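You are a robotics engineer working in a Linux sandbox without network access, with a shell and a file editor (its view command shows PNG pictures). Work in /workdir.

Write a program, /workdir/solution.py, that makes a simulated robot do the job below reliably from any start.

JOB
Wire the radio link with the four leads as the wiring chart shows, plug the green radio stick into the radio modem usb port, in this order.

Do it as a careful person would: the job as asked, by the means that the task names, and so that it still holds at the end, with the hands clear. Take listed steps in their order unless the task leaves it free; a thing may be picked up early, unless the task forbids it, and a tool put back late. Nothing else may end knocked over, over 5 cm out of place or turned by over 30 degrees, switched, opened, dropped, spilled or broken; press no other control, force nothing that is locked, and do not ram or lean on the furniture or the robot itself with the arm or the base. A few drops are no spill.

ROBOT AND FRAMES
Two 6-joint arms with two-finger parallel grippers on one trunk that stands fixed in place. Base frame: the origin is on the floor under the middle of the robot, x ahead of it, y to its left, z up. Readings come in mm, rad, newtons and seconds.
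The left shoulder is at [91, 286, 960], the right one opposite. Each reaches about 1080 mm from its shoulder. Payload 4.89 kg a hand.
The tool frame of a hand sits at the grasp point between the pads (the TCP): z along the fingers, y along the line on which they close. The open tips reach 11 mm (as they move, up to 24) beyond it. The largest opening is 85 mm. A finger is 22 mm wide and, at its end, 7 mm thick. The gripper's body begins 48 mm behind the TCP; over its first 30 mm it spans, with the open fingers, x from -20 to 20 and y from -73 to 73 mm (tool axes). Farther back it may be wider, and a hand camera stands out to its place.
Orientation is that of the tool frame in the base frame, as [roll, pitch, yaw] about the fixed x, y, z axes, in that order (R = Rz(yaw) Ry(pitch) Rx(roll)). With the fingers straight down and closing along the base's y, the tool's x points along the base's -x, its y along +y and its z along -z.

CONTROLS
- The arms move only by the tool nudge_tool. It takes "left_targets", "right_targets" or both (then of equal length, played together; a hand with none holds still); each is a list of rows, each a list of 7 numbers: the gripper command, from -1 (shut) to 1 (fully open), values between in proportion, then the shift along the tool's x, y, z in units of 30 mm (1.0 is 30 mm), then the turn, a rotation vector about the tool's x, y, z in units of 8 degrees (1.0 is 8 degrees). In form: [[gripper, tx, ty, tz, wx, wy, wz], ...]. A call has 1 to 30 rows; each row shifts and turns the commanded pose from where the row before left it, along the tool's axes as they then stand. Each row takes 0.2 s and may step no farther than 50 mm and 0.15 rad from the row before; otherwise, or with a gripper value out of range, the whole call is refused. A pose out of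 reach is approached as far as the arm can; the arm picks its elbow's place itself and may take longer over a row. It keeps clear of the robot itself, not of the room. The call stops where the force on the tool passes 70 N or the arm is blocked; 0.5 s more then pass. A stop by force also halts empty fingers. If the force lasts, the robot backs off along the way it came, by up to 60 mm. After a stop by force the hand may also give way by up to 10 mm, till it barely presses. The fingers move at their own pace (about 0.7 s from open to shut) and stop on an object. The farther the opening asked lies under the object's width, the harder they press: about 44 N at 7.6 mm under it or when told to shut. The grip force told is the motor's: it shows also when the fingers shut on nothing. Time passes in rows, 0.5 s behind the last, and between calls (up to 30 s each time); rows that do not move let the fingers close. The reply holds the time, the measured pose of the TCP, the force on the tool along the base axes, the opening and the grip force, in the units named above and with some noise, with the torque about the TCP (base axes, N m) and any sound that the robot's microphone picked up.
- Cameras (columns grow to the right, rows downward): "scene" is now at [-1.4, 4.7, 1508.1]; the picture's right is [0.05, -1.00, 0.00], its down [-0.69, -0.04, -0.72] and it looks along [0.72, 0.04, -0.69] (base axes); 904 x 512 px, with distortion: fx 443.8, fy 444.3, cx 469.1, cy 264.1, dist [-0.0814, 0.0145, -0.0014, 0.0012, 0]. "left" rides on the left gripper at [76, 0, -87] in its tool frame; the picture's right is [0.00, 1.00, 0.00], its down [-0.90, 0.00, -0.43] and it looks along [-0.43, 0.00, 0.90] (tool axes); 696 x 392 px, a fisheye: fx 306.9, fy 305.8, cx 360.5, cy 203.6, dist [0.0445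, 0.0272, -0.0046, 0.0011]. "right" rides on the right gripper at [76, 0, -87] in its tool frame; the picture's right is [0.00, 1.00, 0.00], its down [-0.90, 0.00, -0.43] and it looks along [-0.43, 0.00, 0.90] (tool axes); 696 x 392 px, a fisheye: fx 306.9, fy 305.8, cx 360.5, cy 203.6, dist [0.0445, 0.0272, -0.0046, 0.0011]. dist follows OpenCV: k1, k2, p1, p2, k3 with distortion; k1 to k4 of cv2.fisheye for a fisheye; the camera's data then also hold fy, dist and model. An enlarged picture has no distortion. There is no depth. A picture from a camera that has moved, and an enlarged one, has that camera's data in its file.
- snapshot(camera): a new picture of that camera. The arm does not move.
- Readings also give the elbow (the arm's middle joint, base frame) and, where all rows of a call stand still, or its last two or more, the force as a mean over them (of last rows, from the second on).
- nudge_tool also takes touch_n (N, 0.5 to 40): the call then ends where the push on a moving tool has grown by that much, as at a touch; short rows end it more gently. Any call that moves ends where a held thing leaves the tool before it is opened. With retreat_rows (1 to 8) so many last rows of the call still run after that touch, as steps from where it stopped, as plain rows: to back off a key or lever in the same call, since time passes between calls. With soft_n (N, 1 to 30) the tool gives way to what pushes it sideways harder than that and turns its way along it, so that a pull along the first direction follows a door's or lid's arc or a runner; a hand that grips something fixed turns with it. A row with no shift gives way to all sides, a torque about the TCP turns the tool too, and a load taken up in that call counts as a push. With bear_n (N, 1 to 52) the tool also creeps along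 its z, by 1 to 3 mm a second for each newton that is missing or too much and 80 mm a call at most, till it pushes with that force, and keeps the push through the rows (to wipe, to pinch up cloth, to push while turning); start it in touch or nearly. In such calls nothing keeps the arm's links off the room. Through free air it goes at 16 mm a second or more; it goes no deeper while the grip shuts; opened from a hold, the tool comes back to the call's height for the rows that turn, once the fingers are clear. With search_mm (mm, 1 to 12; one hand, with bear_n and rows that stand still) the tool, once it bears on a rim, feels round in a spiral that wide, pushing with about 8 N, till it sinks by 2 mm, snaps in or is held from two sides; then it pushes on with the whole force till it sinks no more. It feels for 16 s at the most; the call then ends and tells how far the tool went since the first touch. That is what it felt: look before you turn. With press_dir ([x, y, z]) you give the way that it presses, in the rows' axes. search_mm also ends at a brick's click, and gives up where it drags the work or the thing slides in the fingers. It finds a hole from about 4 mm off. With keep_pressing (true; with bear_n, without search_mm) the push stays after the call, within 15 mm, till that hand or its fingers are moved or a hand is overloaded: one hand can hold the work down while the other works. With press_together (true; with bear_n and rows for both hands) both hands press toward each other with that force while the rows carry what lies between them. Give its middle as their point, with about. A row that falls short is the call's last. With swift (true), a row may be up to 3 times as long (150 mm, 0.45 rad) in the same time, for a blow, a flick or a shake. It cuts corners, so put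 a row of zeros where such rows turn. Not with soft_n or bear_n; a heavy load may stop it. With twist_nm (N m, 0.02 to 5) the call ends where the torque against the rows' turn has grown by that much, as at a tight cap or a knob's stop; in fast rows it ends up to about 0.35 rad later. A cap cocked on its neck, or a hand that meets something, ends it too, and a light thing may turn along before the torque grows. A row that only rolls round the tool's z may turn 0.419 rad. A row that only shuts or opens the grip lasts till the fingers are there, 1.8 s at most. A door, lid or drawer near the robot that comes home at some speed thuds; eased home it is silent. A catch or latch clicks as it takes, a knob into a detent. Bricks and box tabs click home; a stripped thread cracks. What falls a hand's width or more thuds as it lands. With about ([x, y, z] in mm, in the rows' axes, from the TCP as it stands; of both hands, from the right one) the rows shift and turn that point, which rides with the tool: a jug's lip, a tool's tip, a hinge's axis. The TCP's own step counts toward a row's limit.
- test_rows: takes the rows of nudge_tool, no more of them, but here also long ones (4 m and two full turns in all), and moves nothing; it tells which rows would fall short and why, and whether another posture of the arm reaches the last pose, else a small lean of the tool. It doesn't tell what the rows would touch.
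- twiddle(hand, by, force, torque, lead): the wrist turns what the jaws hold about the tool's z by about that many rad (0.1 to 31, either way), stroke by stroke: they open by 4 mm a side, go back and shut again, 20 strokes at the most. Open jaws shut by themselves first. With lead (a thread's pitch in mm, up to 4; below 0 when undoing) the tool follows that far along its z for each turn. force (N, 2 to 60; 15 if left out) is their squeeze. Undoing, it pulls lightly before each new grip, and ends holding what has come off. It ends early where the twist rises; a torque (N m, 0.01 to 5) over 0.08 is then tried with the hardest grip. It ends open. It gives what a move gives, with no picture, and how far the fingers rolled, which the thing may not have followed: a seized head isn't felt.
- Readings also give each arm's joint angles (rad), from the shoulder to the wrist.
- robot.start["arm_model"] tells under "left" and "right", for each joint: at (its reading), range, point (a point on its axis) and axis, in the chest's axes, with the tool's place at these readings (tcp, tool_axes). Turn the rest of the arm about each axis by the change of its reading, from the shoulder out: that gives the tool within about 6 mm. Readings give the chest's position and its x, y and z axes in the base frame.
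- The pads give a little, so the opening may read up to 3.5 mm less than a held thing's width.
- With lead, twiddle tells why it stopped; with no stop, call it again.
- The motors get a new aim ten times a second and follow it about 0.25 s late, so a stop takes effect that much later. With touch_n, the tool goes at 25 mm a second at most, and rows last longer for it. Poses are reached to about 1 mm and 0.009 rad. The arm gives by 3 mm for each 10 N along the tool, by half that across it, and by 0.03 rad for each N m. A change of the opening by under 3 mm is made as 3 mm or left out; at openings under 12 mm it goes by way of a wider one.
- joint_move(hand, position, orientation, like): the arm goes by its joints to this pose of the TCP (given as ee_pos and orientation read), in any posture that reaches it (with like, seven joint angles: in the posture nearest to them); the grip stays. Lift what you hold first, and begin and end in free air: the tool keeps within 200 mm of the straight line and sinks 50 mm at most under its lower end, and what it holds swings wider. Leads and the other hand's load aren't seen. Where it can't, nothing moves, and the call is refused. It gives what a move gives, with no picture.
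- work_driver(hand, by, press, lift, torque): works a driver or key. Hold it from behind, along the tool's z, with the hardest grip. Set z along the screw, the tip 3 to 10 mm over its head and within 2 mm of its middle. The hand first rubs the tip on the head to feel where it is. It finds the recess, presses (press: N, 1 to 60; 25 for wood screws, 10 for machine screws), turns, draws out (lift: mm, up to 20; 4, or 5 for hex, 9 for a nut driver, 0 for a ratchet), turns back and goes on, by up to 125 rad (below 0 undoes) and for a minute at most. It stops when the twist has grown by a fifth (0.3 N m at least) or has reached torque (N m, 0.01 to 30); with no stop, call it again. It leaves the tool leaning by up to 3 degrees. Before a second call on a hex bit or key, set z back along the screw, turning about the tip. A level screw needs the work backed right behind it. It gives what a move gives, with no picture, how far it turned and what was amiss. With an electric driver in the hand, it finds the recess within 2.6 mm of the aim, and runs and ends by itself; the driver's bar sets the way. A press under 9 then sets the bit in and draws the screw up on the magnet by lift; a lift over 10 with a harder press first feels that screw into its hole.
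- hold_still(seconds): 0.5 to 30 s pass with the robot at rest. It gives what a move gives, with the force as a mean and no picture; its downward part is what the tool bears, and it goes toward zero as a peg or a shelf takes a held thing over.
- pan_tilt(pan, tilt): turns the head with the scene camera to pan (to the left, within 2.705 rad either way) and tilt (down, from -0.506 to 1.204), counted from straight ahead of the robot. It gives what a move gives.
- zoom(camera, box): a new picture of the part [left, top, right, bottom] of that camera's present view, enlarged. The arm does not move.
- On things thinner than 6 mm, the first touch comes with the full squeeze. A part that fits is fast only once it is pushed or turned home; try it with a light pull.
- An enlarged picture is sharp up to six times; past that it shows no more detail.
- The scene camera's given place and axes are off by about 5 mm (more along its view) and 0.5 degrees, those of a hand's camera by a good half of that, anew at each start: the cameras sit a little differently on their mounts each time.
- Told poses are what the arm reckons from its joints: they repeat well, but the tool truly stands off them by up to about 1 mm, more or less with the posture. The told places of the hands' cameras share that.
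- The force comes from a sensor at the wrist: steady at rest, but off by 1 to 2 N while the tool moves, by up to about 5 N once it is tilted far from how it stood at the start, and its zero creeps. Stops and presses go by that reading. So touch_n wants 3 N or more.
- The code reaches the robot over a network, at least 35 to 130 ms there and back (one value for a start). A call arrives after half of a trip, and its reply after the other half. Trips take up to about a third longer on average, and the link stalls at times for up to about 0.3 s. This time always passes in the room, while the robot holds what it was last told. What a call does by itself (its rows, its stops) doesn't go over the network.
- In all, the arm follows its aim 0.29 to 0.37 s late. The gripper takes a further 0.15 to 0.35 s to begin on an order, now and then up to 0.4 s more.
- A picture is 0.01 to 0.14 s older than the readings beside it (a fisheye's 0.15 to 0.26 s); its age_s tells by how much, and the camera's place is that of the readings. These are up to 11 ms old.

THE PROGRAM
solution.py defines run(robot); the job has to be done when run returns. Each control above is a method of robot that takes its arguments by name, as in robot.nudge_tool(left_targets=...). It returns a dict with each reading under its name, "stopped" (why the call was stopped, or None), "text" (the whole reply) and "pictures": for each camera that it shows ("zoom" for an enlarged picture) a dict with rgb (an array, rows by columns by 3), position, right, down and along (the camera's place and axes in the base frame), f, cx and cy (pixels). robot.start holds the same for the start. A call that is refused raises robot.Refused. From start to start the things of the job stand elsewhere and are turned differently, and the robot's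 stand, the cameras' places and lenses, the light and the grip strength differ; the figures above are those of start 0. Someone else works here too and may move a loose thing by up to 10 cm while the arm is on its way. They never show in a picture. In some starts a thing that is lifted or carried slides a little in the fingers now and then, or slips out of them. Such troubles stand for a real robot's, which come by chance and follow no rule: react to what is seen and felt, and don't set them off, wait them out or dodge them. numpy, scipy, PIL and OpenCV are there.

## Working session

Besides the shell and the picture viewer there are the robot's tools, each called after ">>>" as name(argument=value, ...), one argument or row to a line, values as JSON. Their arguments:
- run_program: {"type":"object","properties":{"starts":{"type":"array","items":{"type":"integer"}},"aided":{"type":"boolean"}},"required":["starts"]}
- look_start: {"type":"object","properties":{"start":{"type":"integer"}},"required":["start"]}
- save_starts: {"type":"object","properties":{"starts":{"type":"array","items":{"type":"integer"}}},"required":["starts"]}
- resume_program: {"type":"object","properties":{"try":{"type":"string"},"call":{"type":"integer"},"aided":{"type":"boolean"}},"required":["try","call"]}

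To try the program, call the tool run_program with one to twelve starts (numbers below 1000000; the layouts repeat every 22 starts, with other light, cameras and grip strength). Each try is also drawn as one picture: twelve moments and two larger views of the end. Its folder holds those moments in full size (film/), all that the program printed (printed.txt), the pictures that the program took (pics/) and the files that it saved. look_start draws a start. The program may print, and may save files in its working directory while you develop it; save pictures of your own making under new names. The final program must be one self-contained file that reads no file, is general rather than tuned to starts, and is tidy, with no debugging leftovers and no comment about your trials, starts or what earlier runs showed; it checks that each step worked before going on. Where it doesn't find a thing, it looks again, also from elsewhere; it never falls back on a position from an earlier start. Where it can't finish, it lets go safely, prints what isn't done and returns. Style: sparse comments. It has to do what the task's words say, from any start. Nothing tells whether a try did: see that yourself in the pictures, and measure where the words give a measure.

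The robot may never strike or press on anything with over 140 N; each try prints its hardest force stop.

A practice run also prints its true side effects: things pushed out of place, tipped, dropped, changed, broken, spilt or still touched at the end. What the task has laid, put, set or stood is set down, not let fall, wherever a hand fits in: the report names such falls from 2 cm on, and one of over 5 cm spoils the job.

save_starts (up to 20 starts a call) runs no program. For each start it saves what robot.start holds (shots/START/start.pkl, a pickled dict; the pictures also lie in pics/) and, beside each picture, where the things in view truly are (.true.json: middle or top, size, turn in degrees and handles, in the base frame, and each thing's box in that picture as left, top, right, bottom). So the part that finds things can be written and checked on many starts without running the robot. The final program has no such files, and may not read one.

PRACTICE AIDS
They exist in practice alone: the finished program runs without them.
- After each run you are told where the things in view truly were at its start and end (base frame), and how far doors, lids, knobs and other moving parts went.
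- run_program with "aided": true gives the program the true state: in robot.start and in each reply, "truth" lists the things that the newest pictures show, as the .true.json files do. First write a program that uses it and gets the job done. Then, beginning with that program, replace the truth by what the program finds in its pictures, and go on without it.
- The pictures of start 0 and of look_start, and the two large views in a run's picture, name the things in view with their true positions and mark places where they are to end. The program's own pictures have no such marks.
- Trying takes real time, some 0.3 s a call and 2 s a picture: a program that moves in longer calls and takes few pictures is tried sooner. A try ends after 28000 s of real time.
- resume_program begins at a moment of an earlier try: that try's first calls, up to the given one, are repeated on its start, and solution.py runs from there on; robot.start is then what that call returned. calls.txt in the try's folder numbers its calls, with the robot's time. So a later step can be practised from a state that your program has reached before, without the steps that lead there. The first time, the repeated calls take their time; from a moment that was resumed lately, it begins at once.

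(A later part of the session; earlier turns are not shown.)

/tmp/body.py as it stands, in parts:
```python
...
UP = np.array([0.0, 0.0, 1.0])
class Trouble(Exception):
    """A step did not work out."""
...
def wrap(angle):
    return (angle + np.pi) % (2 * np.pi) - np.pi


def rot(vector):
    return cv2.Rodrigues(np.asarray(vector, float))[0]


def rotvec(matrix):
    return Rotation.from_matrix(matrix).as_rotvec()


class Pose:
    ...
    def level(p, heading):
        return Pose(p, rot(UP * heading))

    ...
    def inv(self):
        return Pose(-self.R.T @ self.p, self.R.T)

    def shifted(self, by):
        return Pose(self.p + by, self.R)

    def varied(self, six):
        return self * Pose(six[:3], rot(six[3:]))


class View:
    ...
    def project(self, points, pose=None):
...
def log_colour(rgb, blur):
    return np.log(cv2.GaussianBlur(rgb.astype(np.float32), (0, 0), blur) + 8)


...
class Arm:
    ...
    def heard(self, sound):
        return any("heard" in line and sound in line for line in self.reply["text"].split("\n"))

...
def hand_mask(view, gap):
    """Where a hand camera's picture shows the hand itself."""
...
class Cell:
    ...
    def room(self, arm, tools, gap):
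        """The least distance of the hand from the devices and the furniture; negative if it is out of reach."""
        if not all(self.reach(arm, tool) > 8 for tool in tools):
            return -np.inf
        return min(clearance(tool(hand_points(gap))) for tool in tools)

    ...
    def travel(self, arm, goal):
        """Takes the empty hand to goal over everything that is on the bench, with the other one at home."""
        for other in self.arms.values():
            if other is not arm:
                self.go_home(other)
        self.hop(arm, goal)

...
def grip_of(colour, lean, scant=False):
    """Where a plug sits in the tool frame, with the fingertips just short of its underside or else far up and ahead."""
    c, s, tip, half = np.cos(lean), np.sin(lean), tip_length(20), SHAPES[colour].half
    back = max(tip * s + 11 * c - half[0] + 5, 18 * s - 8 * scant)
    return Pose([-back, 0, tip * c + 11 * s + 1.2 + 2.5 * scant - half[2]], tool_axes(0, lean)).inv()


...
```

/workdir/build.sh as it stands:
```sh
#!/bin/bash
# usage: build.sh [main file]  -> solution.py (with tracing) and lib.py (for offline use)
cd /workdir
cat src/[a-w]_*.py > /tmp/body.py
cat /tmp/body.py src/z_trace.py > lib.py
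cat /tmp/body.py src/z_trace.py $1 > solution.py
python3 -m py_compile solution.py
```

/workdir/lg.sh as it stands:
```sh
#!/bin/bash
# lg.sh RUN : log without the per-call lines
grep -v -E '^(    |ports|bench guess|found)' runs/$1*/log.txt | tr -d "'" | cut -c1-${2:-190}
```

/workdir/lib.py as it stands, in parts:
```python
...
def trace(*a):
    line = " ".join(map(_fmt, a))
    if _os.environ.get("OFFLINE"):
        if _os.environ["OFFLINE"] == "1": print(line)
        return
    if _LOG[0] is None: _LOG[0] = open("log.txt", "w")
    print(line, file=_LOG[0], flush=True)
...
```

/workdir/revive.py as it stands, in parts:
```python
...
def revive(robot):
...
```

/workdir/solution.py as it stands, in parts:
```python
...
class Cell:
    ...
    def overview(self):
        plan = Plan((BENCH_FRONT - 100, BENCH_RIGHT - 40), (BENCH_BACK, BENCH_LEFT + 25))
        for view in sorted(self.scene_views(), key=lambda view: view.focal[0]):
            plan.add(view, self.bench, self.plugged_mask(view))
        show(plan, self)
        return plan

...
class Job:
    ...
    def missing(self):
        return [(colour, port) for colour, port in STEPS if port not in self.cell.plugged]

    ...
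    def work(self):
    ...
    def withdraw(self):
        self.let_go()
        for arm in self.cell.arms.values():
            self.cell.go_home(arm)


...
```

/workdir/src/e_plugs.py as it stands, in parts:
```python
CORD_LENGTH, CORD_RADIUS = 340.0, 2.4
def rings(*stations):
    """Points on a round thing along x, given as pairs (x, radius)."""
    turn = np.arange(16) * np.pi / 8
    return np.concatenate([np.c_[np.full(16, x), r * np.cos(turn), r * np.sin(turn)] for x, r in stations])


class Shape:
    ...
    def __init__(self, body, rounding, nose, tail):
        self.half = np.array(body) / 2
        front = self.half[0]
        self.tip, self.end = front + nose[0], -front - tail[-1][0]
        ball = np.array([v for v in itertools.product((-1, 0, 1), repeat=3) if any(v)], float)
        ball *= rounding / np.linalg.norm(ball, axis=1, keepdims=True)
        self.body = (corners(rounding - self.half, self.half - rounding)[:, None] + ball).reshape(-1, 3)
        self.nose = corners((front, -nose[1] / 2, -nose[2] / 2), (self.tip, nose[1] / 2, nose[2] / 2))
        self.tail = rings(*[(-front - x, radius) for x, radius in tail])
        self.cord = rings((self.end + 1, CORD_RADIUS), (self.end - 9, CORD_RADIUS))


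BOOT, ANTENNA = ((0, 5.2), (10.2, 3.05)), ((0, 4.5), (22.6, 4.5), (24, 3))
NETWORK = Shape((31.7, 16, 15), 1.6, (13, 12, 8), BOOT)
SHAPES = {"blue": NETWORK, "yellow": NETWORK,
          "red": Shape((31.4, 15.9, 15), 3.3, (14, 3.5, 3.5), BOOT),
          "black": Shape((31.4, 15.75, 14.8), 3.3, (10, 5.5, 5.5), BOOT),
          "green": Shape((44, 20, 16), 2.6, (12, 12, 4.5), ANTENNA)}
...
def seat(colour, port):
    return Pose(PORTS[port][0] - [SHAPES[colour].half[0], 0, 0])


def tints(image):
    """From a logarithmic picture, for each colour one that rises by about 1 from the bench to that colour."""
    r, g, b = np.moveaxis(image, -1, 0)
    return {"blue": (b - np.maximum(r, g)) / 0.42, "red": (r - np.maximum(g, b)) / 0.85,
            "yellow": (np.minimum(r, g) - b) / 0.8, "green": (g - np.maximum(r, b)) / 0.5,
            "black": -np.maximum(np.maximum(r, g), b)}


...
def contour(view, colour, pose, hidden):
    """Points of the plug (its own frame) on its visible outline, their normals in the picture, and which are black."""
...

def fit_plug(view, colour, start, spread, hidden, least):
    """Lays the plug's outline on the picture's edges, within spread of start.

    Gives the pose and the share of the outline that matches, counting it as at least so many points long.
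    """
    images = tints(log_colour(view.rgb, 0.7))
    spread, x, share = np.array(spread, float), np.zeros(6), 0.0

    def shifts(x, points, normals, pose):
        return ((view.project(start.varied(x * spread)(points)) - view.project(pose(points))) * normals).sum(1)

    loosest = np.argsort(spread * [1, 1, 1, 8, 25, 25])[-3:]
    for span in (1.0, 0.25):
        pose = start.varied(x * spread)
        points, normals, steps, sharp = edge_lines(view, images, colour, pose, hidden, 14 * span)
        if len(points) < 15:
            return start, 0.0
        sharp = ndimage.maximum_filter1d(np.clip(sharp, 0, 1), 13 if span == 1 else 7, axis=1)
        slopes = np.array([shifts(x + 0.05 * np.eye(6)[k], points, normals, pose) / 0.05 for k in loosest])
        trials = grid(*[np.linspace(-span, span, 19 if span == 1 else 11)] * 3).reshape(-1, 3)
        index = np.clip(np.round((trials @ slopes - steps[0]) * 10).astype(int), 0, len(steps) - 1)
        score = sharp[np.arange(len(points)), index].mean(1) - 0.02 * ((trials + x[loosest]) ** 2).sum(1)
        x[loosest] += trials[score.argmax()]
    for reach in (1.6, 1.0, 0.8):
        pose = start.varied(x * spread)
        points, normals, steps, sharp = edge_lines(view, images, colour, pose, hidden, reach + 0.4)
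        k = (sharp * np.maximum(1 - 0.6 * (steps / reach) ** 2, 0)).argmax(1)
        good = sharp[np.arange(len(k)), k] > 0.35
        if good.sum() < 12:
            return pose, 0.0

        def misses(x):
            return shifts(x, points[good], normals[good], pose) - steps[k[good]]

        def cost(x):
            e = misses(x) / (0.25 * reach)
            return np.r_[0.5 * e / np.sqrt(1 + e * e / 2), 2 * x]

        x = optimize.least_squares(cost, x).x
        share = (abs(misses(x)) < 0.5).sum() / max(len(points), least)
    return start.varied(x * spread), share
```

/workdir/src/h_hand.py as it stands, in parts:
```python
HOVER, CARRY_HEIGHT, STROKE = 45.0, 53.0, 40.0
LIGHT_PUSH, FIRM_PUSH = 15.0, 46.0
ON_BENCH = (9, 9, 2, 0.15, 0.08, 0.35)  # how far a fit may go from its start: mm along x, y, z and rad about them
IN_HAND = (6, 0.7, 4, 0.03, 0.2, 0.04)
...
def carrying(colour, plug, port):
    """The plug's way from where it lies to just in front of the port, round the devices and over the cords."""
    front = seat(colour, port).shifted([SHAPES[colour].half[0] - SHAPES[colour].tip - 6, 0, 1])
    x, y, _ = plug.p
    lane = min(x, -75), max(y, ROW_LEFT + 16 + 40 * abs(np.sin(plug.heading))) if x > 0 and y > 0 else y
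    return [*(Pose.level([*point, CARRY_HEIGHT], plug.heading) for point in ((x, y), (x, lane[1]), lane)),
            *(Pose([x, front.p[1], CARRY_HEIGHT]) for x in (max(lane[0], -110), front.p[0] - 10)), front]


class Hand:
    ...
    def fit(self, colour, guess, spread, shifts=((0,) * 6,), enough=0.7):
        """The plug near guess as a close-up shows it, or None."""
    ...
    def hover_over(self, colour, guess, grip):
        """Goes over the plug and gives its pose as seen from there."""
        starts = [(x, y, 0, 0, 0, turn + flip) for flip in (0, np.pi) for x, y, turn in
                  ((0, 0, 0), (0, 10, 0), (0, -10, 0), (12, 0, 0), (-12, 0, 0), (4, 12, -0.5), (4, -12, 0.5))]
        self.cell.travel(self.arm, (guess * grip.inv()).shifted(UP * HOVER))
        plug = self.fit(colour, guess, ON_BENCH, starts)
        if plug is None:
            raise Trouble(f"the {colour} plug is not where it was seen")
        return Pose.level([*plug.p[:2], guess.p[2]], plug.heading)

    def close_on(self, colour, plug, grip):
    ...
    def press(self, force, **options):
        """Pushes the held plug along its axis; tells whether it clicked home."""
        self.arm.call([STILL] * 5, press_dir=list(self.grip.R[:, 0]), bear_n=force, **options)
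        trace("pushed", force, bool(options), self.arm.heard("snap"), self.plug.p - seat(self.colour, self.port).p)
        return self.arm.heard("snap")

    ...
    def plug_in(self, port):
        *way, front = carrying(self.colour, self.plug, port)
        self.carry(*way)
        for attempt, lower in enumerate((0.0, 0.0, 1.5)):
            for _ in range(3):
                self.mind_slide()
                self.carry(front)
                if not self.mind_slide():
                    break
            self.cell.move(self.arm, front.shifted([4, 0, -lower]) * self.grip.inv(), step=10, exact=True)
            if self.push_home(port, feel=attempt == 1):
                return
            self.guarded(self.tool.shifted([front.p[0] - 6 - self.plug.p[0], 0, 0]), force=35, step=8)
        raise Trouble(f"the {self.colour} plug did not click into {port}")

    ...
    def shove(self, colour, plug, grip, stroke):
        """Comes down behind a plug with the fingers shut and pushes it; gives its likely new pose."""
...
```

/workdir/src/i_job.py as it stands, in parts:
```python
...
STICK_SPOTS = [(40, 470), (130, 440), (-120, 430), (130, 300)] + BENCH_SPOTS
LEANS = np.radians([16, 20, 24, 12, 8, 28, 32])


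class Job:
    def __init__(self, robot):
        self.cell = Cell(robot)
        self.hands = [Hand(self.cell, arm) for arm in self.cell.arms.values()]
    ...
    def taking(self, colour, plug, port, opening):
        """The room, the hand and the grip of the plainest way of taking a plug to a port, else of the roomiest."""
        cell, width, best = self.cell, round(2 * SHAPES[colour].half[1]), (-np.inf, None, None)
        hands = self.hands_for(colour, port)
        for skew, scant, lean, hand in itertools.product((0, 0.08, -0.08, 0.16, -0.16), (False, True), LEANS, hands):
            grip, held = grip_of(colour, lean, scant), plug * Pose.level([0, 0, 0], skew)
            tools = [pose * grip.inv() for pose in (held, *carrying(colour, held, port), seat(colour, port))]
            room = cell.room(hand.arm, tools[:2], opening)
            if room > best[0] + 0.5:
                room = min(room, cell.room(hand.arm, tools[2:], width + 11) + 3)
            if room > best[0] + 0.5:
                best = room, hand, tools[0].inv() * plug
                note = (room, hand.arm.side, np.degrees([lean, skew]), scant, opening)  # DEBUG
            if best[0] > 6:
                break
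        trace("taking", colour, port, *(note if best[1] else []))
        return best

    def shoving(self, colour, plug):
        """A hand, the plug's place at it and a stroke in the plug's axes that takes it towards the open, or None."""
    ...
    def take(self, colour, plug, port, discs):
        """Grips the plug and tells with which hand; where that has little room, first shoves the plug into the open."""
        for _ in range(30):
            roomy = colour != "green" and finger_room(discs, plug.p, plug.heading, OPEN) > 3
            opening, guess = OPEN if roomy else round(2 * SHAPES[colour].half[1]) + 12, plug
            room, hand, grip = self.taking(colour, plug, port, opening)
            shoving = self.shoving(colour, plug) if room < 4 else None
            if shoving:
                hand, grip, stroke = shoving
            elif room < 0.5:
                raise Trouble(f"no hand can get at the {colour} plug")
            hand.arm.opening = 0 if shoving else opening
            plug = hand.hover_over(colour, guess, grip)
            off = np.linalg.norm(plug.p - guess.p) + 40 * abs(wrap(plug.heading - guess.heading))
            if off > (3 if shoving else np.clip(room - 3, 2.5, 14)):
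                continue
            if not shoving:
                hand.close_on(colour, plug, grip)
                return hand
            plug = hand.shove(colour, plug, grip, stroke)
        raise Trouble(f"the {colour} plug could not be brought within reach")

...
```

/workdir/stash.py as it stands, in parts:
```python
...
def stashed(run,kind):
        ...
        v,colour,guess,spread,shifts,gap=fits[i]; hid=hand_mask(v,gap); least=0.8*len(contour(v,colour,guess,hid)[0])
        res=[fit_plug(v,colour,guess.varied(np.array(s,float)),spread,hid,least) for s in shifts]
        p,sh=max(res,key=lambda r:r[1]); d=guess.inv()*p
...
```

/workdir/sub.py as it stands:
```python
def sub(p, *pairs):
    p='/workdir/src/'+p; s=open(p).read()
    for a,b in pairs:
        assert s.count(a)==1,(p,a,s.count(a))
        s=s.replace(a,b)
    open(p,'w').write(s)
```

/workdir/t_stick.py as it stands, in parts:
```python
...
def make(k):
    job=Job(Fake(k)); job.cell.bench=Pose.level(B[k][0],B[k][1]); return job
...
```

```bash
cd /workdir; cat t_stick.py | head -30; ./lg.sh 030_start53 | grep -E "^(shoving|taking green)" | cut -c1-100;  ./lg.sh 030_start64 | grep -E "^(shoving|taking green)" | cut -c1-100; ./lg.sh 030_start60 | grep -E "^(shoving|taking green)" | cut -c1-100;  ./lg.sh 024_start38 | grep -E "^(shoving|taking green)" | cut -c1-100; ./lg.sh 024_start24 | grep -E "^(shoving|taking green)" | cut -c1-100; ./lg.sh 030_start61 | grep -A22 -m1 "taking green" | cut -c1-120
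```

```text
import os,sys,time,pickle; os.environ['OFFLINE']='0'
import lib; from lib import *
B=pickle.load(open('benches.pkl','rb'))
class Fake:
    def __init__(s,k): s.start=pickle.load(open(f'shots/{k}/start.pkl','rb'))
STICKS={0:(108,488,22),1:(130,451,2),2:(17,461,-17),3:(-14,490,15),4:(28,486,19),5:(110,478,17),6:(-13,491,9),7:(-14,481,-6),8:(-31,479,-27),9:(102,431,-8),10:(138,409,-17),11:(43,464,-7),12:(-27,488,-6),13:(137,446,-12),14:(-22,426,-15),15:(48,436,-14),16:(22,448,-4),17:(-1,459,12),18:(100,473,-17),19:(15,479,13),20:(100,432,-12),21:(-9,438,17)}
def make(k):
    job=Job(Fake(k)); job.cell.bench=Pose.level(B[k][0],B[k][1]); return job
if __name__=='__main__':
  # roll check
  job=make(9); arm=job.cell.arms['left']; print(arm.posture(arm.pose)[:3], job.cell.robot.start['left_joint angles'], arm.upper+arm.fore)
  import glob
  for f in glob.glob('runs/015_*/rows.pkl')[:1]:
    rows=pickle.load(open(f,'rb'))
    print('false ok',[(round(job.cell.arms[s].posture(Pose(p,R))[0]),t[40:75]) for s,p,R,_,_,t in rows if job.cell.arms[s].posture(Pose(p,R))[0]>8 and 'every' not in t])
  for hand in job.hands:
    for flip in (0,np.pi):
        s=job.free_slots(hand,flip,170); print(hand.arm.side,round(flip),s[:1],s[-1:],len(s))
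  for k,(a,s,h) in STICKS.items():
    job=make(k); c=job.cell; arm=c.arms['left']; plug=Pose.level([a,s,8],np.radians(h)); out=[]
    for lean in (0,8,16,24,32,40):
        tool=plug*grip_of('green',np.radians(lean)).inv()
        tools=[tool,tool.shifted(UP*20),tool.shifted(UP*45)]
        out.append(f"{min(clearance(t(hand_points(28))) for t in tools):4.0f}/{min(c.reach(arm,t) for t in tools):<4.0f}")
    print(f"{k:2d}",(a,s,h),*out)
taking green USB -8.86 left [16.0 9.2] True 32
shoving [105.0 431.0] -10.00 7.42 [36.7 5.7 0.0 0.7 0.0]
taking green USB -9.08 left [16.0 9.2] True 32
shoving [103.1 430.9] -7.67 5.95 [36.7 5.7 0.0 1.7 0.0]
taking green USB -18.40 left [32.0 -9.2] True 32
shoving [85.7 432.7] -8.23 6.78 [27.5 5.7 6.9 1.6 0.0]
taking green USB -8.39 left [32.0 -9.2] False 32
shoving [84.3 440.2] -18.36 7.12 [27.5 0.0 0.0 -3.2 0.0]
taking green USB -1.69 left [32.0 -9.2] False 32
shoving [67.9 446.8] -18.49 7.84 [22.9 0.0 0.0 -3.6 0.0]
taking green USB -0.25 left [32.0 -9.2] False 32
shoving [65.0 448.6] -19.76 5.63 [22.9 0.0 0.0 -4.3 0.0]
taking green USB 7.64 left [32.0 -9.2] False 32
taking green USB -6.86 left [16.0 9.2] True 32
shoving [107.0 431.0] -10.00 6.98 [36.7 5.7 6.9 0.7 0.0]
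taking green USB -14.28 left [16.0 9.2] True 32
shoving [100.8 433.1] -13.00 8.55 [36.7 5.7 6.9 -0.6 0.0]
taking green USB -14.04 left [32.0 -9.2] False 32
shoving [83.2 436.0] -13.06 6.02 [22.9 0.0 6.9 -0.6 0.0]
taking green USB 1.24 left [32.0 -9.2] False 32
shoving [76.6 445.7] -24.86 7.67 [22.9 0.0 17.2 -6.2 0.0]
taking green USB 8.07 left [32.0 -9.2] False 32
taking green USB 8.15 left [28.0 4.6] False 32
taking green USB -7.90 left [28.0 -9.2] False 32
shoving [27.0 448.0] 0.00 15.00 [0.0 0.0 0.0 4.6 0.0]
taking green USB -6.16 left [32.0 -9.2] False 32
shoving [27.4 445.3] -3.84 10.79 [0.0 0.0 0.0 3.4 0.0]
taking green USB 3.14 left [32.0 -9.2] False 32
shoving [11.3 445.6] -3.75 10.81 [0.0 0.0 0.0 3.9 0.0]
taking green USB 6.40 left [32.0 -9.2] False 32
taking green USB -7.90 left [28.0 -9.2] False 32
shoving [27.0 448.0] 0.00 15.00 [0.0 0.0 0.0 4.6 0.0]
taking green USB -4.23 left [32.0 -9.2] False 32
shoving [25.9 447.2] -3.96 12.78 [0.0 0.0 0.0 3.1 0.0]
taking green USB 5.62 left [32.0 -9.2] False 32
taking green USB 4.78 left [32.0 -4.6] False 32
taking green USB 12.91 left [16.0 0.0] False 32
taking green USB 6.80 left [24.0 0.0] False 32
taking green USB 7.33 left [32.0 0.0] False 32
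taking green USB 10.59 left [16.0 0.0] False 32
taking green USB 10.44 left [16.0 0.0] False 32
taking green USB 7.11 left [32.0 -9.2] False 32
fit green 0.86 [-0.2 -1.5 0.1] [0.7 0.7 2.1]
staged 21.60 0.00
shut 20.10 39.20
fit green 0.95 [2.1 0.3 -1.5] [0.2 -1.7 -0.2]
SHORT [-0.225, 0.733, 0.0, 1.761, 3.044, 1.468, -0.164] time_s: 784.9 | left_ee_pos: [809.1, 428.6, 810.6] | left_orient
TROUBLE the green plug was caught or lost on its way
fit black 0.98 [1.8 -0.1 -1.5] [-0.0 -0.5 0.1]
check black 24V True
fit black 1.00 [0.9 -0.7 0.1] [-0.1 -0.6 0.2]
check black DC True
fit yellow 1.00 [1.8 -0.2 -1.5] [0.4 -0.4 0.2]
check yellow LAN True
fit yellow 1.00 [1.9 0.2 -0.5] [0.0 0.2 0.3]
check yellow 2 True
fit blue 1.00 [0.4 0.2 0.2] [0.1 0.0 0.2]
check blue 3 True
fit blue 1.00 [0.8 0.7 0.6] [-0.3 -0.0 -0.1]
check blue NET True
fit red 1.00 [-0.3 1.1 0.7] [-0.1 0.9 -0.3]
check red TRIG True
fit red 1.00 [1.3 0.9 -1.0] [-0.2 0.3 -0.2]
check red IN True
```

```bash
cd /workdir && grep -m1 -B3 -A8 "^SHORT" runs/030_start61/log.txt | cut -c1-700; grep -A12 "check red IN" runs/030_start61/log.txt | grep -v "^    " | cut -c1-100 | head; grep -c SHORT runs/030_*/log.txt | tr '\n' ' '; grep -n "nudge" runs/030_start61/calls.txt | grep -E "784\.|78[0-9]\." | head -5 | cut -c1-300
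```

```text
shut 20.10 39.20
fit green 0.95 [2.1 0.3 -1.5] [0.2 -1.7 -0.2]
    left 22 t 784.90 [809.1 428.6 810.6] F [-0.7 -0.3 -1.0] gap 0.00 stopped in row 13 (left hand): the held thing left the tool; the commanded pose is now the measured one
SHORT [-0.225, 0.733, 0.0, 1.761, 3.044, 1.468, -0.164] time_s: 784.9 | left_ee_pos: [809.1, 428.6, 810.6] | left_orientation: [-3.14, 0.559, -3.109] | left_wrist_force: [-0.7, -0.3, -1.0] | left_ft_torque: [0.01, -0.14, 0.03] | left_finger_gap: 0.0 | left_gripper_force: 31.6 | left_joint angles: [-0.225, 0.733, 0.0, 1.761, 3.044, 1.468, -0.164] | left_elbow: [339.0, 477.1, 1275.9] | right_ee_pos: [448.1, -488.1, 1130.8] | right_orientation: [3.14, -0.005, 2.618] | right_wrist_force: [0.6, 0.1, 0.0] | right_ft_torque: [0.0, 0.08, -0.02] | right_finger_gap: 26.9 | right_gripper_force: 0.1 | right_joint angles: [-0.522, -0.286, 0.0, 1.843, 1.55, 1.569, 0.002] | right_elbow: [-40.9,
TROUBLE the green plug was caught or lost on its way
    left 1 t 786.20 [809.1 428.5 810.5] F [-0.7 -0.2 -1.0] gap 10.90 
    left 4 t 787.60 [793.5 428.4 853.8] F [-0.4 -0.2 -1.0] gap 10.90 
    left 5 t 790.00 [871.6 388.3 844.8] F [-0.7 -0.3 -1.0] gap 28.10 
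fit black 0.98 [1.8 -0.1 -1.5] [-0.0 -0.5 0.1]
check black 24V True
    left 4 t 791.60 [871.7 318.5 844.5] F [-0.6 0.1 -0.5] gap 28.10 
fit black 1.00 [0.9 -0.7 0.1] [-0.1 -0.6 0.2]
check red IN True
overview 17
found green [4.0 461.0 10.0]
taking green USB 7.11 left [32.0 -9.2] False 32
fit green 0.86 [-0.2 -1.5 0.1] [0.7 0.7 2.1]
staged 21.60 0.00
--
check red IN True
fit green 0.00 None None
check green USB False
runs/030_start43/log.txt:0 runs/030_start45/log.txt:0 runs/030_start48/log.txt:0 runs/030_start49/log.txt:0 runs/030_start53/log.txt:0 runs/030_start54/log.txt:0 runs/030_start56/log.txt:0 runs/030_start57/log.txt:0 runs/030_start60/log.txt:0 runs/030_start61/log.txt:1 runs/030_start62/log.txt:0 runs/030_start64/log.txt:0 380:380 784.9 s nudge_tool
381:381 786.2 s nudge_tool
382:382 787.6 s nudge_tool
```

```bash
cd /workdir && cat > t_stick5.py <<'EOF'
from t_stick import *
def best(job,plug,rolls,skews=(0,0.16,-0.16)):
    c=job.cell; arm=c.arms['left']; b=-99
    for roll,skew,lean in itertools.product(rolls,skews,np.radians([0,8,16,24,32,40])):
        held=(plug*Pose([0,0,0],rot([roll,0,0])@rot(UP*skew))).shifted(UP*(23.5*abs(roll) if roll else 2.5))
        tool=held*grip_of('green',lean).inv()
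        b=max(b,c.room(arm,[tool,tool.shifted(UP*45)],32))
    return b
k=int(sys.argv[1]); job=make(k)
ys=range(425,526,10)
for h in (-15,15):
  print('heading',h,' y:',*[f'{y:7d}' for y in ys])
  for x in (160,130,100,70,40,10,-20,-60):
    print(f'{x:13d}',*[f"{best(job,Pose.level([x,y,8],np.radians(h)),[0]):3.0f}/{best(job,Pose.level([x,y,8],np.radians(h)),[0,.2,-.2]):<3.0f}" for y in ys])
EOF
python3 t_stick5.py 13 & python3 t_stick5.py 9 > /tmp/o9; wait; cat /tmp/o9
```

```text
heading -15  y:     425     435     445     455     465     475     485     495     505     515     525
          160   6/13    8/14   12/19   17/20   20/20   16/16    6/14   -4/13  -15/3   -25/-7  -30/-14
          130   1/2     3/3     3/9     4/13   11/11   10/10    7/13   -3/11  -14/5   -23/-5  -28/-12
          100 -14/-11 -14/-4   -6/6     3/11   11/11   12/12    7/13   -3/14  -12/7   -19/-3  -27/-11
           70 -20/-13 -14/-4   -6/6     3/11   11/12   12/12    9/13   -1/14  -11/10  -16/-0  -26/-8 
           40 -17/-13 -12/-4   -4/8     4/11   11/13   12/13   12/14    2/14   -8/10  -15/-0  -24/-8 
           10 -11/-10  -4/-2    5/8    15/15   17/21   15/22   12/20    2/14   -8/10  -15/-0  -24/-8 
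          -20  16/16   17/17   21/21   26/26   26/34   22/33   12/30    2/20   -8/10  -15/-0  -24/-8 
          -60  52/52   53/55   49/58   40/54   32/47   22/38   12/30    2/20   -8/10  -15/-0  -24/-8 
heading 15  y:     425     435     445     455     465     475     485     495     505     515     525
          160  -9/0    -0/7     8/14   11/21   15/19   19/19   23/23   13/20   11/20    1/18   -9/9  
          130   6/7     8/10    8/13   13/19   14/19   23/23   16/16   17/17   11/14    1/15   -9/9  
          100  -8/-6   -5/-3   -1/5    -1/9     2/14    5/15   12/15   12/12   11/12    1/10   -9/9  
           70 -23/-18 -21/-13 -15/-5   -9/3    -1/13    6/15   13/15   12/12   11/12    1/10   -9/9  
           40 -25/-18 -21/-13 -14/-5   -8/3    -0/13    7/15   13/15   12/12   11/12    1/10   -9/9  
           10 -14/-12  -8/-5   -6/-1   -4/6     2/15    9/17   15/16   13/13   11/13    1/11   -9/9  
          -20   6/6     6/7    12/14   19/21   27/27   25/26   23/30   21/27   11/22    1/19   -9/9  
          -60  46/46   46/46   47/47   49/51   51/53   41/54   31/51   21/39   11/29    1/19   -9/9  
heading -15  y:     425     435     445     455     465     475     485     495     505     515     525
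          160   6/6     6/8    -1/9    -1/9   -99/-1  -99/3   -99/1   -99/8   -99/-99 -99/-99 -99/-99
          130  -5/4    -4/-4   -8/-4   -1/-1    8/8     6/10    4/9   -99/10  -99/0   -99/-10 -99/-22
          100 -19/-15 -12/-7   -3/3     6/6     8/10    8/10    5/13   -5/10  -16/3   -26/-7  -99/-14
           70 -20/-12 -12/-2   -3/3     6/12   11/11   10/11    6/13   -4/11  -15/5   -25/-5  -30/-12
           40 -15/-12  -7/-2   -2/8     8/12   11/11   12/13    7/14   -3/14  -14/7   -23/-3  -28/-11
           10 -11/-9   -3/-2    5/8    15/15   17/22   15/22    9/20   -1/14  -12/10  -19/-0  -27/-8 
          -20  16/16   17/17   21/21   26/26   26/34   22/33   12/30    2/20  -11/10  -16/-0  -26/-8 
          -60  52/52   53/55   49/58   40/54   32/47   22/38   12/30    2/20   -8/10  -15/-0  -24/-8 
heading 15  y:     425     435     445     455     465     475     485     495     505     515     525
          160  -9/-4   -2/6     8/8    11/11    6/12   13/20   13/16   15/20   16/19  -99/19  -99/11 
          130   6/6    -2/6     3/6     3/6     9/9     4/12    7/15   13/13   11/14    6/14   -4/11 
          100 -12/-6  -10/-5   -3/-3   -1/-1    1/5     3/13   10/15   11/12   11/11    6/10   -4/11 
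           70 -23/-21 -21/-15 -15/-7  -10/0    -4/7     5/13   12/15   12/12   11/12    6/10   -4/11 
           40 -24/-18 -20/-13 -15/-7   -9/0    -1/10    6/15   13/15   12/12   11/12    6/11   -4/11 
           10 -14/-12  -6/-5   -2/2     1/7     6/16   14/20   16/20   15/19   16/16    6/12   -4/11 
          -20   6/6     7/8    13/15   20/22   28/30   28/31   27/32   26/32   16/28    6/21   -4/11 
          -60  46/46   46/47   48/48   50/51   52/53   46/54   36/51   26/41   16/31    6/21   -4/11 
```

```bash
cd /workdir && python3 - <<'EOF'
from sub import sub
sub('e_plugs.py',
('''def fit_plug(view, colour, start, spread, hidden, least):
    """Lays the plug's outline on the picture's edges, within spread of start.

    Gives the pose and the share of the outline that matches, counting it as at least so many points long.
    """
    images = tints(log_colour(view.rgb, 0.7))
    spread, x, share = np.array(spread, float), np.zeros(6), 0.0

    def shifts(x, points, normals, pose):
        return ((view.project(start.varied(x * spread)(points)) - view.project(pose(points))) * normals).sum(1)
''','''def fit_plug(view, colour, start, spread, hidden, least, resting):
    """Lays the plug's outline on the picture's edges, within spread of start; a resting plug rises as it tips.

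    Gives the pose and the share of the outline that matches, counting it as at least so many points long.
    """
    images = tints(log_colour(view.rgb, 0.7))
    spread, x, share = np.array(spread, float), np.zeros(6), 0.0

    def placed(x):
        pose = start.varied(x * spread)
        return pose.shifted(UP * resting * (SHAPES[colour].half[0] - 3) * (np.hypot(pose.R[2, 0], 0.03) - 0.03))

    def shifts(x, points, normals, pose):
        return ((view.project(placed(x)(points)) - view.project(pose(points))) * normals).sum(1)
'''),
('''    for span in (1.0, 0.25):
        pose = start.varied(x * spread)''','''    for span in (1.0, 0.25):
        pose = placed(x)'''),
('''    for reach in (1.6, 1.0, 0.8):
        pose = start.varied(x * spread)''','''    for reach in (1.6, 1.0, 0.8):
        pose = placed(x)'''),
('    return start.varied(x * spread), share','    return placed(x), share'))
EOF
./build.sh && cat > t_pitch.py <<'EOF'
from stash import *
SP=(9,9,1.5,0.15,0.2,0.35)
for run in sys.argv[1:]:
    out=[]
    for i,(v,colour,guess,spread,shifts,gap) in enumerate(stashed(run,'fit')):
        if spread[0]!=9: continue
        hid=hand_mask(v,gap); least=0.8*len(contour(v,colour,guess,hid)[0]); r=[]
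        for pitch in (0,0.22):
            p,sh=fit_plug(v,colour,guess.varied(np.array([0,0,0,0,pitch,0.])),SP,hid,least,True)
            r.append(f'{np.degrees(-np.arcsin(p.R[2,0])):.1f}/{p.p[2]-guess.p[2]:.1f}/{sh*100:.0f}')
        out.append(colour[:3]+' '+' '.join(r))
    print(run[-2:],' | '.join(out))
EOF
python3 t_pitch.py 030_start43 030_start45 030_start48 030_start57 > /tmp/o1 & python3 t_pitch.py 030_start49 030_start53 030_start56 030_start64; wait; cat /tmp/o1
```

```text
49 bla 0.2/-0.7/100 0.7/-0.9/100 | bla -0.0/-0.8/100 0.9/-0.6/100 | bla 0.3/-0.7/100 0.8/-0.9/100 | bla 0.1/-0.9/100 1.2/-0.7/100 | yel 0.5/-1.3/100 1.0/-1.5/100 | yel 0.4/-0.9/100 0.4/-1.4/100 | yel 0.2/-1.1/100 0.9/-1.0/100 | blu 0.4/0.0/100 0.9/-0.0/100 | blu 0.3/-0.1/100 0.8/0.0/100 | blu 0.5/-0.4/100 1.2/-0.3/100 | red 1.1/-0.6/100 1.8/-0.7/100 | red 1.0/-0.6/100 1.6/-0.6/100 | gre 0.2/-1.3/91 0.4/-1.3/91
53 bla 0.5/-0.2/100 1.7/0.1/100 | bla 0.2/-0.7/100 0.9/-0.5/100 | bla 0.0/-0.6/100 0.5/-0.8/100 | yel 0.6/-1.2/100 1.0/-1.3/100 | yel 0.7/-1.3/100 0.8/-1.7/100 | blu 0.1/0.0/100 1.3/0.4/100 | blu 0.8/-0.0/100 1.3/0.0/100 | blu 0.5/-0.1/100 1.5/0.2/100 | red 1.1/-0.9/100 1.8/-1.0/100 | red 1.5/-1.2/100 2.0/-1.4/100 | gre -0.2/-2.3/94 1.0/-1.8/87 | gre 0.2/-1.7/91 1.6/-1.4/89 | gre -0.3/-1.8/90 -0.2/-1.5/93 | gre -0.7/-1.1/94 0.0/-1.0/94 | gre -0.4/-1.7/95 -0.6/-1.3/95 | gre -0.4/-1.3/95 0.0/-1.2/95 | gre 0.3/-1.3/91 1.1/-1.3/90
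56 bla 0.3/-0.8/100 0.8/-1.1/100 | bla 0.2/-0.9/100 1.2/-0.7/100 | bla 0.6/-0.8/100 0.9/-1.2/100 | bla 0.4/-0.9/100 1.3/-0.7/100 | yel 0.6/-1.2/100 0.8/-1.5/100 | yel 0.8/-1.3/100 0.8/-1.7/100 | blu 0.9/-0.5/100 1.4/-0.5/100 | blu 0.6/-0.2/100 1.1/-0.3/100 | red 1.2/-0.5/100 1.8/-0.6/100 | red 1.5/-0.4/100 1.7/-0.6/100 | gre 0.3/-1.3/94 1.1/-1.3/91
64 bla 1.0/-0.3/99 2.5/0.2/98 | bla 0.2/-0.7/100 0.9/-0.6/100 | bla 1.1/-0.2/100 2.0/-0.4/100 | bla -0.1/-0.6/100 0.8/-0.5/100 | yel 0.4/-1.1/100 1.1/-1.2/100 | yel 0.4/-1.3/100 0.8/-1.5/100 | blu 0.5/-0.1/100 1.4/0.2/100 | blu 0.1/-0.0/100 1.2/0.4/100 | blu 0.3/-0.0/100 0.9/0.1/100 | red 1.2/-0.3/100 2.3/-0.3/100 | red 1.2/-0.5/100 2.3/-0.4/100 | red 1.0/-0.4/100 1.7/-0.3/100 | gre 0.7/-2.0/89 2.0/0.8/86 | gre 1.0/-1.2/90 2.9/-0.7/90 | gre -0.8/-1.4/94 -0.4/-0.3/62 | gre -0.9/-0.8/94 -0.1/-0.8/94 | gre -0.4/-1.2/67 2.4/-1.3/51 | gre -0.0/-1.2/93 0.2/-1.2/94
43 bla 1.0/-1.1/100 1.5/-1.4/100 | bla 0.0/-0.7/100 1.1/-0.5/100 | bla 0.2/-0.6/100 0.5/-1.0/100 | bla 0.2/-0.8/100 1.6/-0.6/100 | yel 0.8/-1.4/100 1.0/-1.7/100 | yel 0.3/-0.9/100 1.0/-0.9/100 | yel 0.5/-1.0/100 0.9/-1.4/100 | yel 0.2/-1.1/100 1.2/-0.9/100 | blu 1.5/-0.2/100 2.0/-0.1/100 | blu 0.9/-0.3/100 1.4/-0.2/100 | red 7.5/1.0/100 8.3/1.2/100 | red 10.0/1.4/100 10.7/1.6/100 | red 7.7/1.1/100 8.5/1.4/100 | red 9.5/1.5/100 10.7/2.1/100 | red 10.4/1.4/100 11.0/1.7/100 | red 10.1/1.5/100 10.9/2.0/100 | red 9.8/1.6/100 10.7/1.9/100 | red 10.3/1.5/100 11.1/1.9/100 | red 10.1/1.5/100 11.0/2.0/100 | red 10.3/1.6/100 11.1/2.1/100 | red 10.2/1.7/100 10.9/2.0/100 | red 10.3/1.5/100 11.5/2.1/100 | red 10.1/1.5/100 11.1/2.0/100 | red 9.4/1.5/100 10.1/1.9/100
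45 bla 0.6/-0.3/100 1.7/-0.1/100 | bla 0.2/-0.8/100 1.0/-0.7/100 | bla 0.6/-0.4/99 3.1/0.4/93 | bla 0.0/-0.6/100 0.8/-0.4/100 | yel 0.3/-1.2/100 0.7/-1.3/100 | yel 0.2/-1.2/100 0.6/-1.3/100 | blu 0.1/0.1/100 0.9/0.4/100 | blu -0.1/0.0/100 1.4/0.5/100 | red 0.8/-0.9/100 1.7/-0.8/100 | red 1.2/-0.3/100 1.8/-0.3/100 | gre 0.1/-1.5/91 1.1/-1.4/85
48 bla 2.7/-0.2/96 2.2/-0.9/100 | bla 0.6/-1.0/100 1.4/-1.0/100 | bla 1.7/-0.3/99 2.8/-0.3/100 | bla 0.4/-1.0/100 1.4/-0.9/100 | yel 0.6/-1.3/100 1.1/-1.6/100 | yel 0.3/-1.3/100 0.9/-1.2/100 | yel 0.7/-1.5/100 1.0/-1.7/100 | blu 1.2/-0.3/100 2.1/-0.1/100 | blu 0.1/-0.4/100 0.9/-0.4/100 | red 0.7/-0.7/100 1.4/-0.7/100 | red 1.1/-1.1/100 1.8/-1.1/100 | gre 0.3/-1.2/89 0.7/-1.1/90
57 bla 0.9/-0.3/88 2.0/-0.2/85 | bla 0.3/-0.8/100 1.4/-0.6/100 | bla 0.3/-0.7/100 1.3/-0.7/100 | yel 0.4/-1.3/100 0.8/-1.4/100 | yel 0.5/-1.2/100 0.6/-1.5/100 | yel 0.1/-1.2/100 1.1/-1.1/100 | blu 0.4/-0.3/100 1.1/-0.3/100 | blu 0.4/-0.3/100 1.1/-0.3/100 | red 0.5/-0.6/100 1.2/-0.7/100 | red 1.2/-0.7/100 2.9/-0.1/100 | gre -0.5/-1.3/92 1.7/-1.3/82 | gre -2.2/0.2/85 1.9/-0.4/86 | gre -1.6/-0.1/66 13.4/5.3/43 | gre -1.4/0.2/70 10.4/3.3/51 | gre -1.7/0.0/43 14.9/5.9/44
```

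```bash
cd /workdir && python3 - <<'EOF'
from sub import sub
sub('e_plugs.py',
('''        pose = start.varied(x * spread)
        return pose.shifted(UP * resting * (SHAPES[colour].half[0] - 3) * (np.hypot(pose.R[2, 0], 0.03) - 0.03))
''','''        pose = start.varied(x * spread)
        return pose.shifted(UP * resting * SHAPES[colour].rise(pose.R[2, 0]))
'''),
('''        self.cord = rings((self.end + 1, CORD_RADIUS), (self.end - 9, CORD_RADIUS))
''','''        self.cord = rings((self.end + 1, CORD_RADIUS), (self.end - 9, CORD_RADIUS))

    def rise(self, pitch):
        """How much higher its middle lies when it is tipped on to an edge."""
        return (self.half[0] - 2) * (np.hypot(pitch, 0.02) - 0.02)
'''),
('''def tints(image):''','''def lying(colour, plug, pitch=0.0):
    """A plug's pose put on the bench, flat or nose down by pitch."""
    shape = SHAPES[colour]
    return Pose([*plug.p[:2], shape.half[2] + shape.rise(pitch)], rot(UP * plug.heading) @ rot([0, pitch, 0]))


def tints(image):'''))
sub('h_hand.py',
('ON_BENCH = (9, 9, 2, 0.15, 0.08, 0.35)','ON_BENCH = (9, 9, 1.5, 0.15, 0.2, 0.35)'),
('spread, hidden, least)\n            if found','spread, hidden, least, spread == ON_BENCH)\n            if found'),
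('''        starts = [(x, y, 0, 0, 0, turn + flip) for flip in (0, np.pi) for x, y, turn in
                  ((0, 0, 0), (0, 10, 0), (0, -10, 0), (12, 0, 0), (-12, 0, 0), (4, 12, -0.5), (4, -12, 0.5))]
        self.cell.travel(self.arm, (guess * grip.inv()).shifted(UP * HOVER))
        plug = self.fit(colour, guess, ON_BENCH, starts)
        if plug is None:
            raise Trouble(f"the {colour} plug is not where it was seen")
        return Pose.level([*plug.p[:2], guess.p[2]], plug.heading)
''','''        starts = [(x, y, 0, 0, pitch, turn + flip) for flip in (0, np.pi) for x, y, pitch, turn in (
            (0, 0, 0, 0), (0, 0, 0.25, 0), (0, 10, 0, 0), (0, -10, 0, 0), (12, 0, 0, 0), (-12, 0, 0, 0),
            (4, 12, 0, -0.5), (4, -12, 0, 0.5))]
        self.cell.travel(self.arm, (guess * grip.inv()).shifted(UP * HOVER))
        plug = self.fit(colour, lying(colour, guess), ON_BENCH, starts)
        if plug is None:
            raise Trouble(f"the {colour} plug is not where it was seen")
        pitch = -np.arcsin(plug.R[2, 0])
        return lying(colour, plug, pitch if abs(pitch) > 0.05 else 0.0)
'''),
('''    return [*(Pose.level([*point, CARRY_HEIGHT], plug.heading) for point in ((x, y), (x, lane[1]), lane)),''',
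 '''    return [*(Pose([*point, CARRY_HEIGHT], plug.R) for point in ((x, y), (x, lane[1]), lane)),'''),
('''        for attempt, lower in enumerate((0.0, 0.0, 1.5)):
            for _ in range(3):
''','''        for attempt, (lower, pitch) in enumerate(((0, 0), (0, 0), (0, 0.08), (1.5, -0.08), (0, -0.06))):
            self.grip *= Pose([0, 0, 0], rot([0, pitch, 0]))
            for _ in range(3):
'''),
('feel=attempt == 1','feel=attempt > 0'),
('''        trace("pushed", force, bool(options), self.arm.heard("snap"), self.plug.p - seat(self.colour, self.port).p)''',
'''        trace("pushed", force, bool(options), self.arm.heard("snap"), self.plug.p - seat(self.colour, self.port).p, np.degrees(rotvec(self.plug.R)), np.array(self.arm.reply[self.arm.side + "_ft_torque"]) * 10)'''))
sub('i_job.py',
('''LEANS = np.radians([16, 20, 24, 12, 8, 28, 32])
''','''LEANS = np.radians([16, 20, 24, 12, 8, 28, 32])
# Grips that are askew or rolled (rad) or scant, the plainest first; the pads square the plug as they shut.
ODD_GRIPS = sorted([(skew, roll, scant) for skew in (0, 0.08, -0.08, 0.16, -0.16, 0.27, -0.27)
                    for roll, scant in ((0, False), (0, True), (0.1, False), (-0.1, False), (0.2, False), (-0.2, False))],
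                   key=lambda grip: 30 * grip[0] ** 2 + 8 * abs(grip[1]) + 0.1 * grip[2])
'''),
('''        for skew, scant, lean, hand in itertools.product((0, 0.08, -0.08, 0.16, -0.16), (False, True), LEANS, hands):
            grip, held = grip_of(colour, lean, scant), plug * Pose.level([0, 0, 0], skew)
''','''        for (skew, roll, scant), lean, hand in itertools.product(ODD_GRIPS, LEANS, hands):
            grip = grip_of(colour, lean, scant)
            held = plug * Pose(UP * abs(roll) * (opening / 2 + 7.5), rot([roll, 0, 0]) @ rot(UP * skew))
'''),
('np.degrees([lean, skew]), scant','np.degrees([lean, skew, roll]), scant'),
('''            shoving = self.shoving(colour, plug) if room < 4 else None''','''            shoving = self.shoving(colour, lying(colour, plug)) if room < 3 else None'''),
('40 * abs(wrap(plug.heading - guess.heading))','40 * np.linalg.norm(rotvec(plug.R @ guess.R.T))'),
('hand.shove(colour, plug, grip, stroke)','hand.shove(colour, lying(colour, plug), grip, stroke)'))
EOF
sed -i 's/spread,hid,least) for s in shifts/spread,hid,least,spread[0]==9) for s in shifts/' stash.py; cat revive.py | head -30; grep -n -B2 -A3 " 62[0-9]\.[0-9] s" runs/030_start43/calls.txt | head -24; grep -B12 -m1 "taking red" runs/030_start43/log.txt | cut -c1-120
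```

```text
# revive.py RUN N : python source of revive(robot) that rebuilds a Job from overview N of a run
import sys,glob,pickle
run=glob.glob(f'/workdir/runs/{sys.argv[1]}*')[0]; bp,bh,mounts,plugged=pickle.load(open(f'{run}/over{int(sys.argv[2]):02d}.pkl','rb'))
S=pickle.load(open('/workdir/shots/0/start.pkl','rb'))
model={k:{a:(b.tolist() if hasattr(b,"tolist") else b) for a,b in v.items()} for k,v in S["arm_model"].items() if isinstance(v,dict)}
print(f'''
def revive(robot):
    robot.start.setdefault("arm_model", {model!r})
    robot.start["pictures"] = {{c: robot.snapshot(camera=c)["pictures"][c] for c in ("scene", "left", "right")}}
    job = Job(robot); cell = job.cell
    cell.bench, cell.plugged = Pose.level({bp.tolist()}, {float(bh)}), {plugged!r}
    cell.mounts = {{k: np.array(v) for k, v in { {k:v.tolist() for k,v in mounts.items()}!r}.items()}}
    cell.homes = {{side: cell.find_home(arm) for side, arm in cell.arms.items()}}
    for side, arm in cell.arms.items():
        arm.opening = 0 if arm.squeeze > 5 else arm.gap
        arm.joints = {{"left": [-0.23, 0.183, 0.0, 1.702, 1.885, 1.571, -0.229], "right": [0.379, 0.227, 0.0, 1.426, 1.655, 1.569, 0.38]}}[side]
    return job
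''')
285-285 618.6 s zoom
286-286 618.6 s zoom
287:287 626.6 s nudge_tool
288:288 626.6 s zoom
289:289 627.7 s nudge_tool
290:290 628.6 s nudge_tool
291-291 630.2 s nudge_tool
292-292 631.4 s nudge_tool
293-293 632.6 s nudge_tool
    right 1 t 605.70 [856.5 -68.2 801.9] F [-1.4 -1.4 2.7] gap 16.10 
    right 5 t 607.40 [865.6 -68.0 800.9] F [-4.9 -1.5 0.6] gap 16.10 
pushed 15.00 False False [-6.1 0.4 0.4]
    right 5 t 609.10 [873.2 -67.7 801.1] F [-43.1 -8.0 6.4] gap 16.10  heard: snap
pushed 46.00 False True [0.9 0.6 0.4]
    right 1 t 611.50 [873.0 -67.9 801.1] F [-1.7 -1.0 2.8] gap 26.90 
    right 4 t 613.00 [864.2 -70.4 850.0] F [-0.4 -1.9 2.1] gap 26.90 
    right 19 t 617.50 [437.6 -493.7 1115.2] F [-0.2 0.0 1.8] gap 26.90 
    right 1 t 618.50 [447.6 -489.0 1129.5] F [-0.7 -0.2 2.3] gap 26.90 
overview 14
found red [-116.0 -105.0 -10.0] [-106.0 -212.0 0.0]
covers [] ready ['red'] {'red': [-220.0, -95.0]}
taking red TRIG 8.09 right [16.0 0.0] False 28
```

```bash
cd /workdir && ./lg.sh 030_start57 | grep -n "overview 23" ; grep -B3 "^overview 23" runs/030_start57/log.txt | cut -c1-80; T=$(grep -B1 "^overview 23" runs/030_start57/log.txt | head -1 | awk '{print $4}' | sed 's/0$//'); grep -A4 " $T s" runs/030_start57/calls.txt | head -5
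cat > mkres.sh <<'EOF'
#!/bin/bash
# mkres.sh "RUN OVERVIEW TIME" ... : solution.py that revives whichever moment is nearest in time and goes on with the job
cd /workdir; : > /tmp/main.py; i=0; L=""
for a in "$@"; do set -- $a; python3 revive.py $1 $2 | sed "s/def revive(/def revive$i(/" >> /tmp/main.py; L="$L ($3, revive$i),"; i=$((i+1)); done
cat >> /tmp/main.py <<E2
def run(robot):
    job = min([$L], key=lambda r: abs(r[0] - robot.start["time_s"]))[1](robot)
    job.cell.survey = lambda: None
$(cat ${EXTRA:-/dev/null})
    job.work(); job.withdraw(); job.cell.overview(); print(job.missing())
E2
./build.sh /tmp/main.py
EOF
chmod +x mkres.sh
```

```text
229:overview 23
    left 1 t 937.80 [978.7 541.2 810.9] F [0.2 0.0 -0.8] gap 10.90 
    left 4 t 939.50 [975.5 539.0 856.6] F [-0.1 0.2 -1.5] gap 10.90 
    left 22 t 944.60 [447.5 486.5 1131.6] F [0.2 0.0 -0.7] gap 10.90 
overview 23
442 944.6 s nudge_tool
443 944.6 s zoom
444 944.7 s zoom
445 944.8 s zoom
446 949.1 s zoom
```

```bash
cd /workdir && echo "    job.checked = len(job.cell.plugged) == 8" > /tmp/extra.py && EXTRA=/tmp/extra.py ./mkres.sh "030_start43 14 618" "030_start57 23 944"
```

```text
(no output)
```

>>> resume_program(
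  try="030_start43",
  call=283,
)

```text
start 43: the program ran to its end; ended at 819 s after 128 calls; force stops 0; side effects: none; picture: runs/032_start43/film.png
truly, at the start (base frame, mm): blue network lead middle [710.0, 384.0, 743.0]; blue network plug middle [826.0, 360.0, 747.0], turned -128.0 degrees; blue network plug middle [762.0, 278.0, 747.0], turned -128.0 degrees; red trigger lead middle [731.0, 22.0, 745.0]; red trigger plug middle [822.0, 98.0, 747.0], turned -76.0 degrees; red trigger plug middle [848.0, -3.0, 747.0], turned -76.0 degrees; black power lead middle [734.0, 1.0, 743.0]; black power plug middle [838.0, 48.0, 747.0], turned -93.0 degrees; black power plug middle [839.0, -56.0, 747.0], turned -92.0 degrees; yellow network lead middle [652.0, -151.0, 743.0]; yellow network plug middle [769.0, -128.0, 747.0], turned -105.0 degrees; yellow network plug middle [742.0, -229.0, 747.0], turned -104.0 degrees; green radio stick middle [881.0, 436.0, 748.0], turned -73.0 degrees; yellow cleaning cloth middle [819.0, 708.0, 851.0], its own corners [[948.0, 849.0, 851.0], [688.0, 839.0, 851.0], [695.0, 576.0, 851.0], [954.0, 586.0, 852.0]], 100% lying open
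truly, at the end (base frame, mm): blue network lead middle [777.0, -14.0, 766.0]; blue network plug middle [881.0, 41.0, 780.0], turned -90.0 degrees; blue network plug middle [880.0, -68.0, 780.0], turned -90.0 degrees; red trigger lead middle [777.0, -148.0, 759.0]; red trigger plug middle [881.0, -112.0, 780.0], turned -90.0 degrees; red trigger plug middle [881.0, -186.0, 780.0], turned -90.0 degrees; black power lead middle [776.0, 304.0, 761.0]; black power plug middle [879.0, 338.0, 780.0], turned -90.0 degrees; black power plug middle [879.0, 268.0, 780.0], turned -90.0 degrees; yellow network lead middle [777.0, 134.0, 761.0]; yellow network plug middle [881.0, 185.0, 780.0], turned -90.0 degrees; yellow network plug middle [880.0, 81.0, 780.0], turned -90.0 degrees; green radio stick middle [864.0, 227.0, 781.0], turned -90.0 degrees
truly, parts that move: top tool drawer unit drawer slides from 0 (shut) to 405 (open) mm: 0 at the start, 0 to 0 on the way, 0 at the end; second tool drawer unit drawer slides from 0 (shut) to 405 (open) mm: 0 at the start, 0 to 0 on the way, 0 at the end
[]
```

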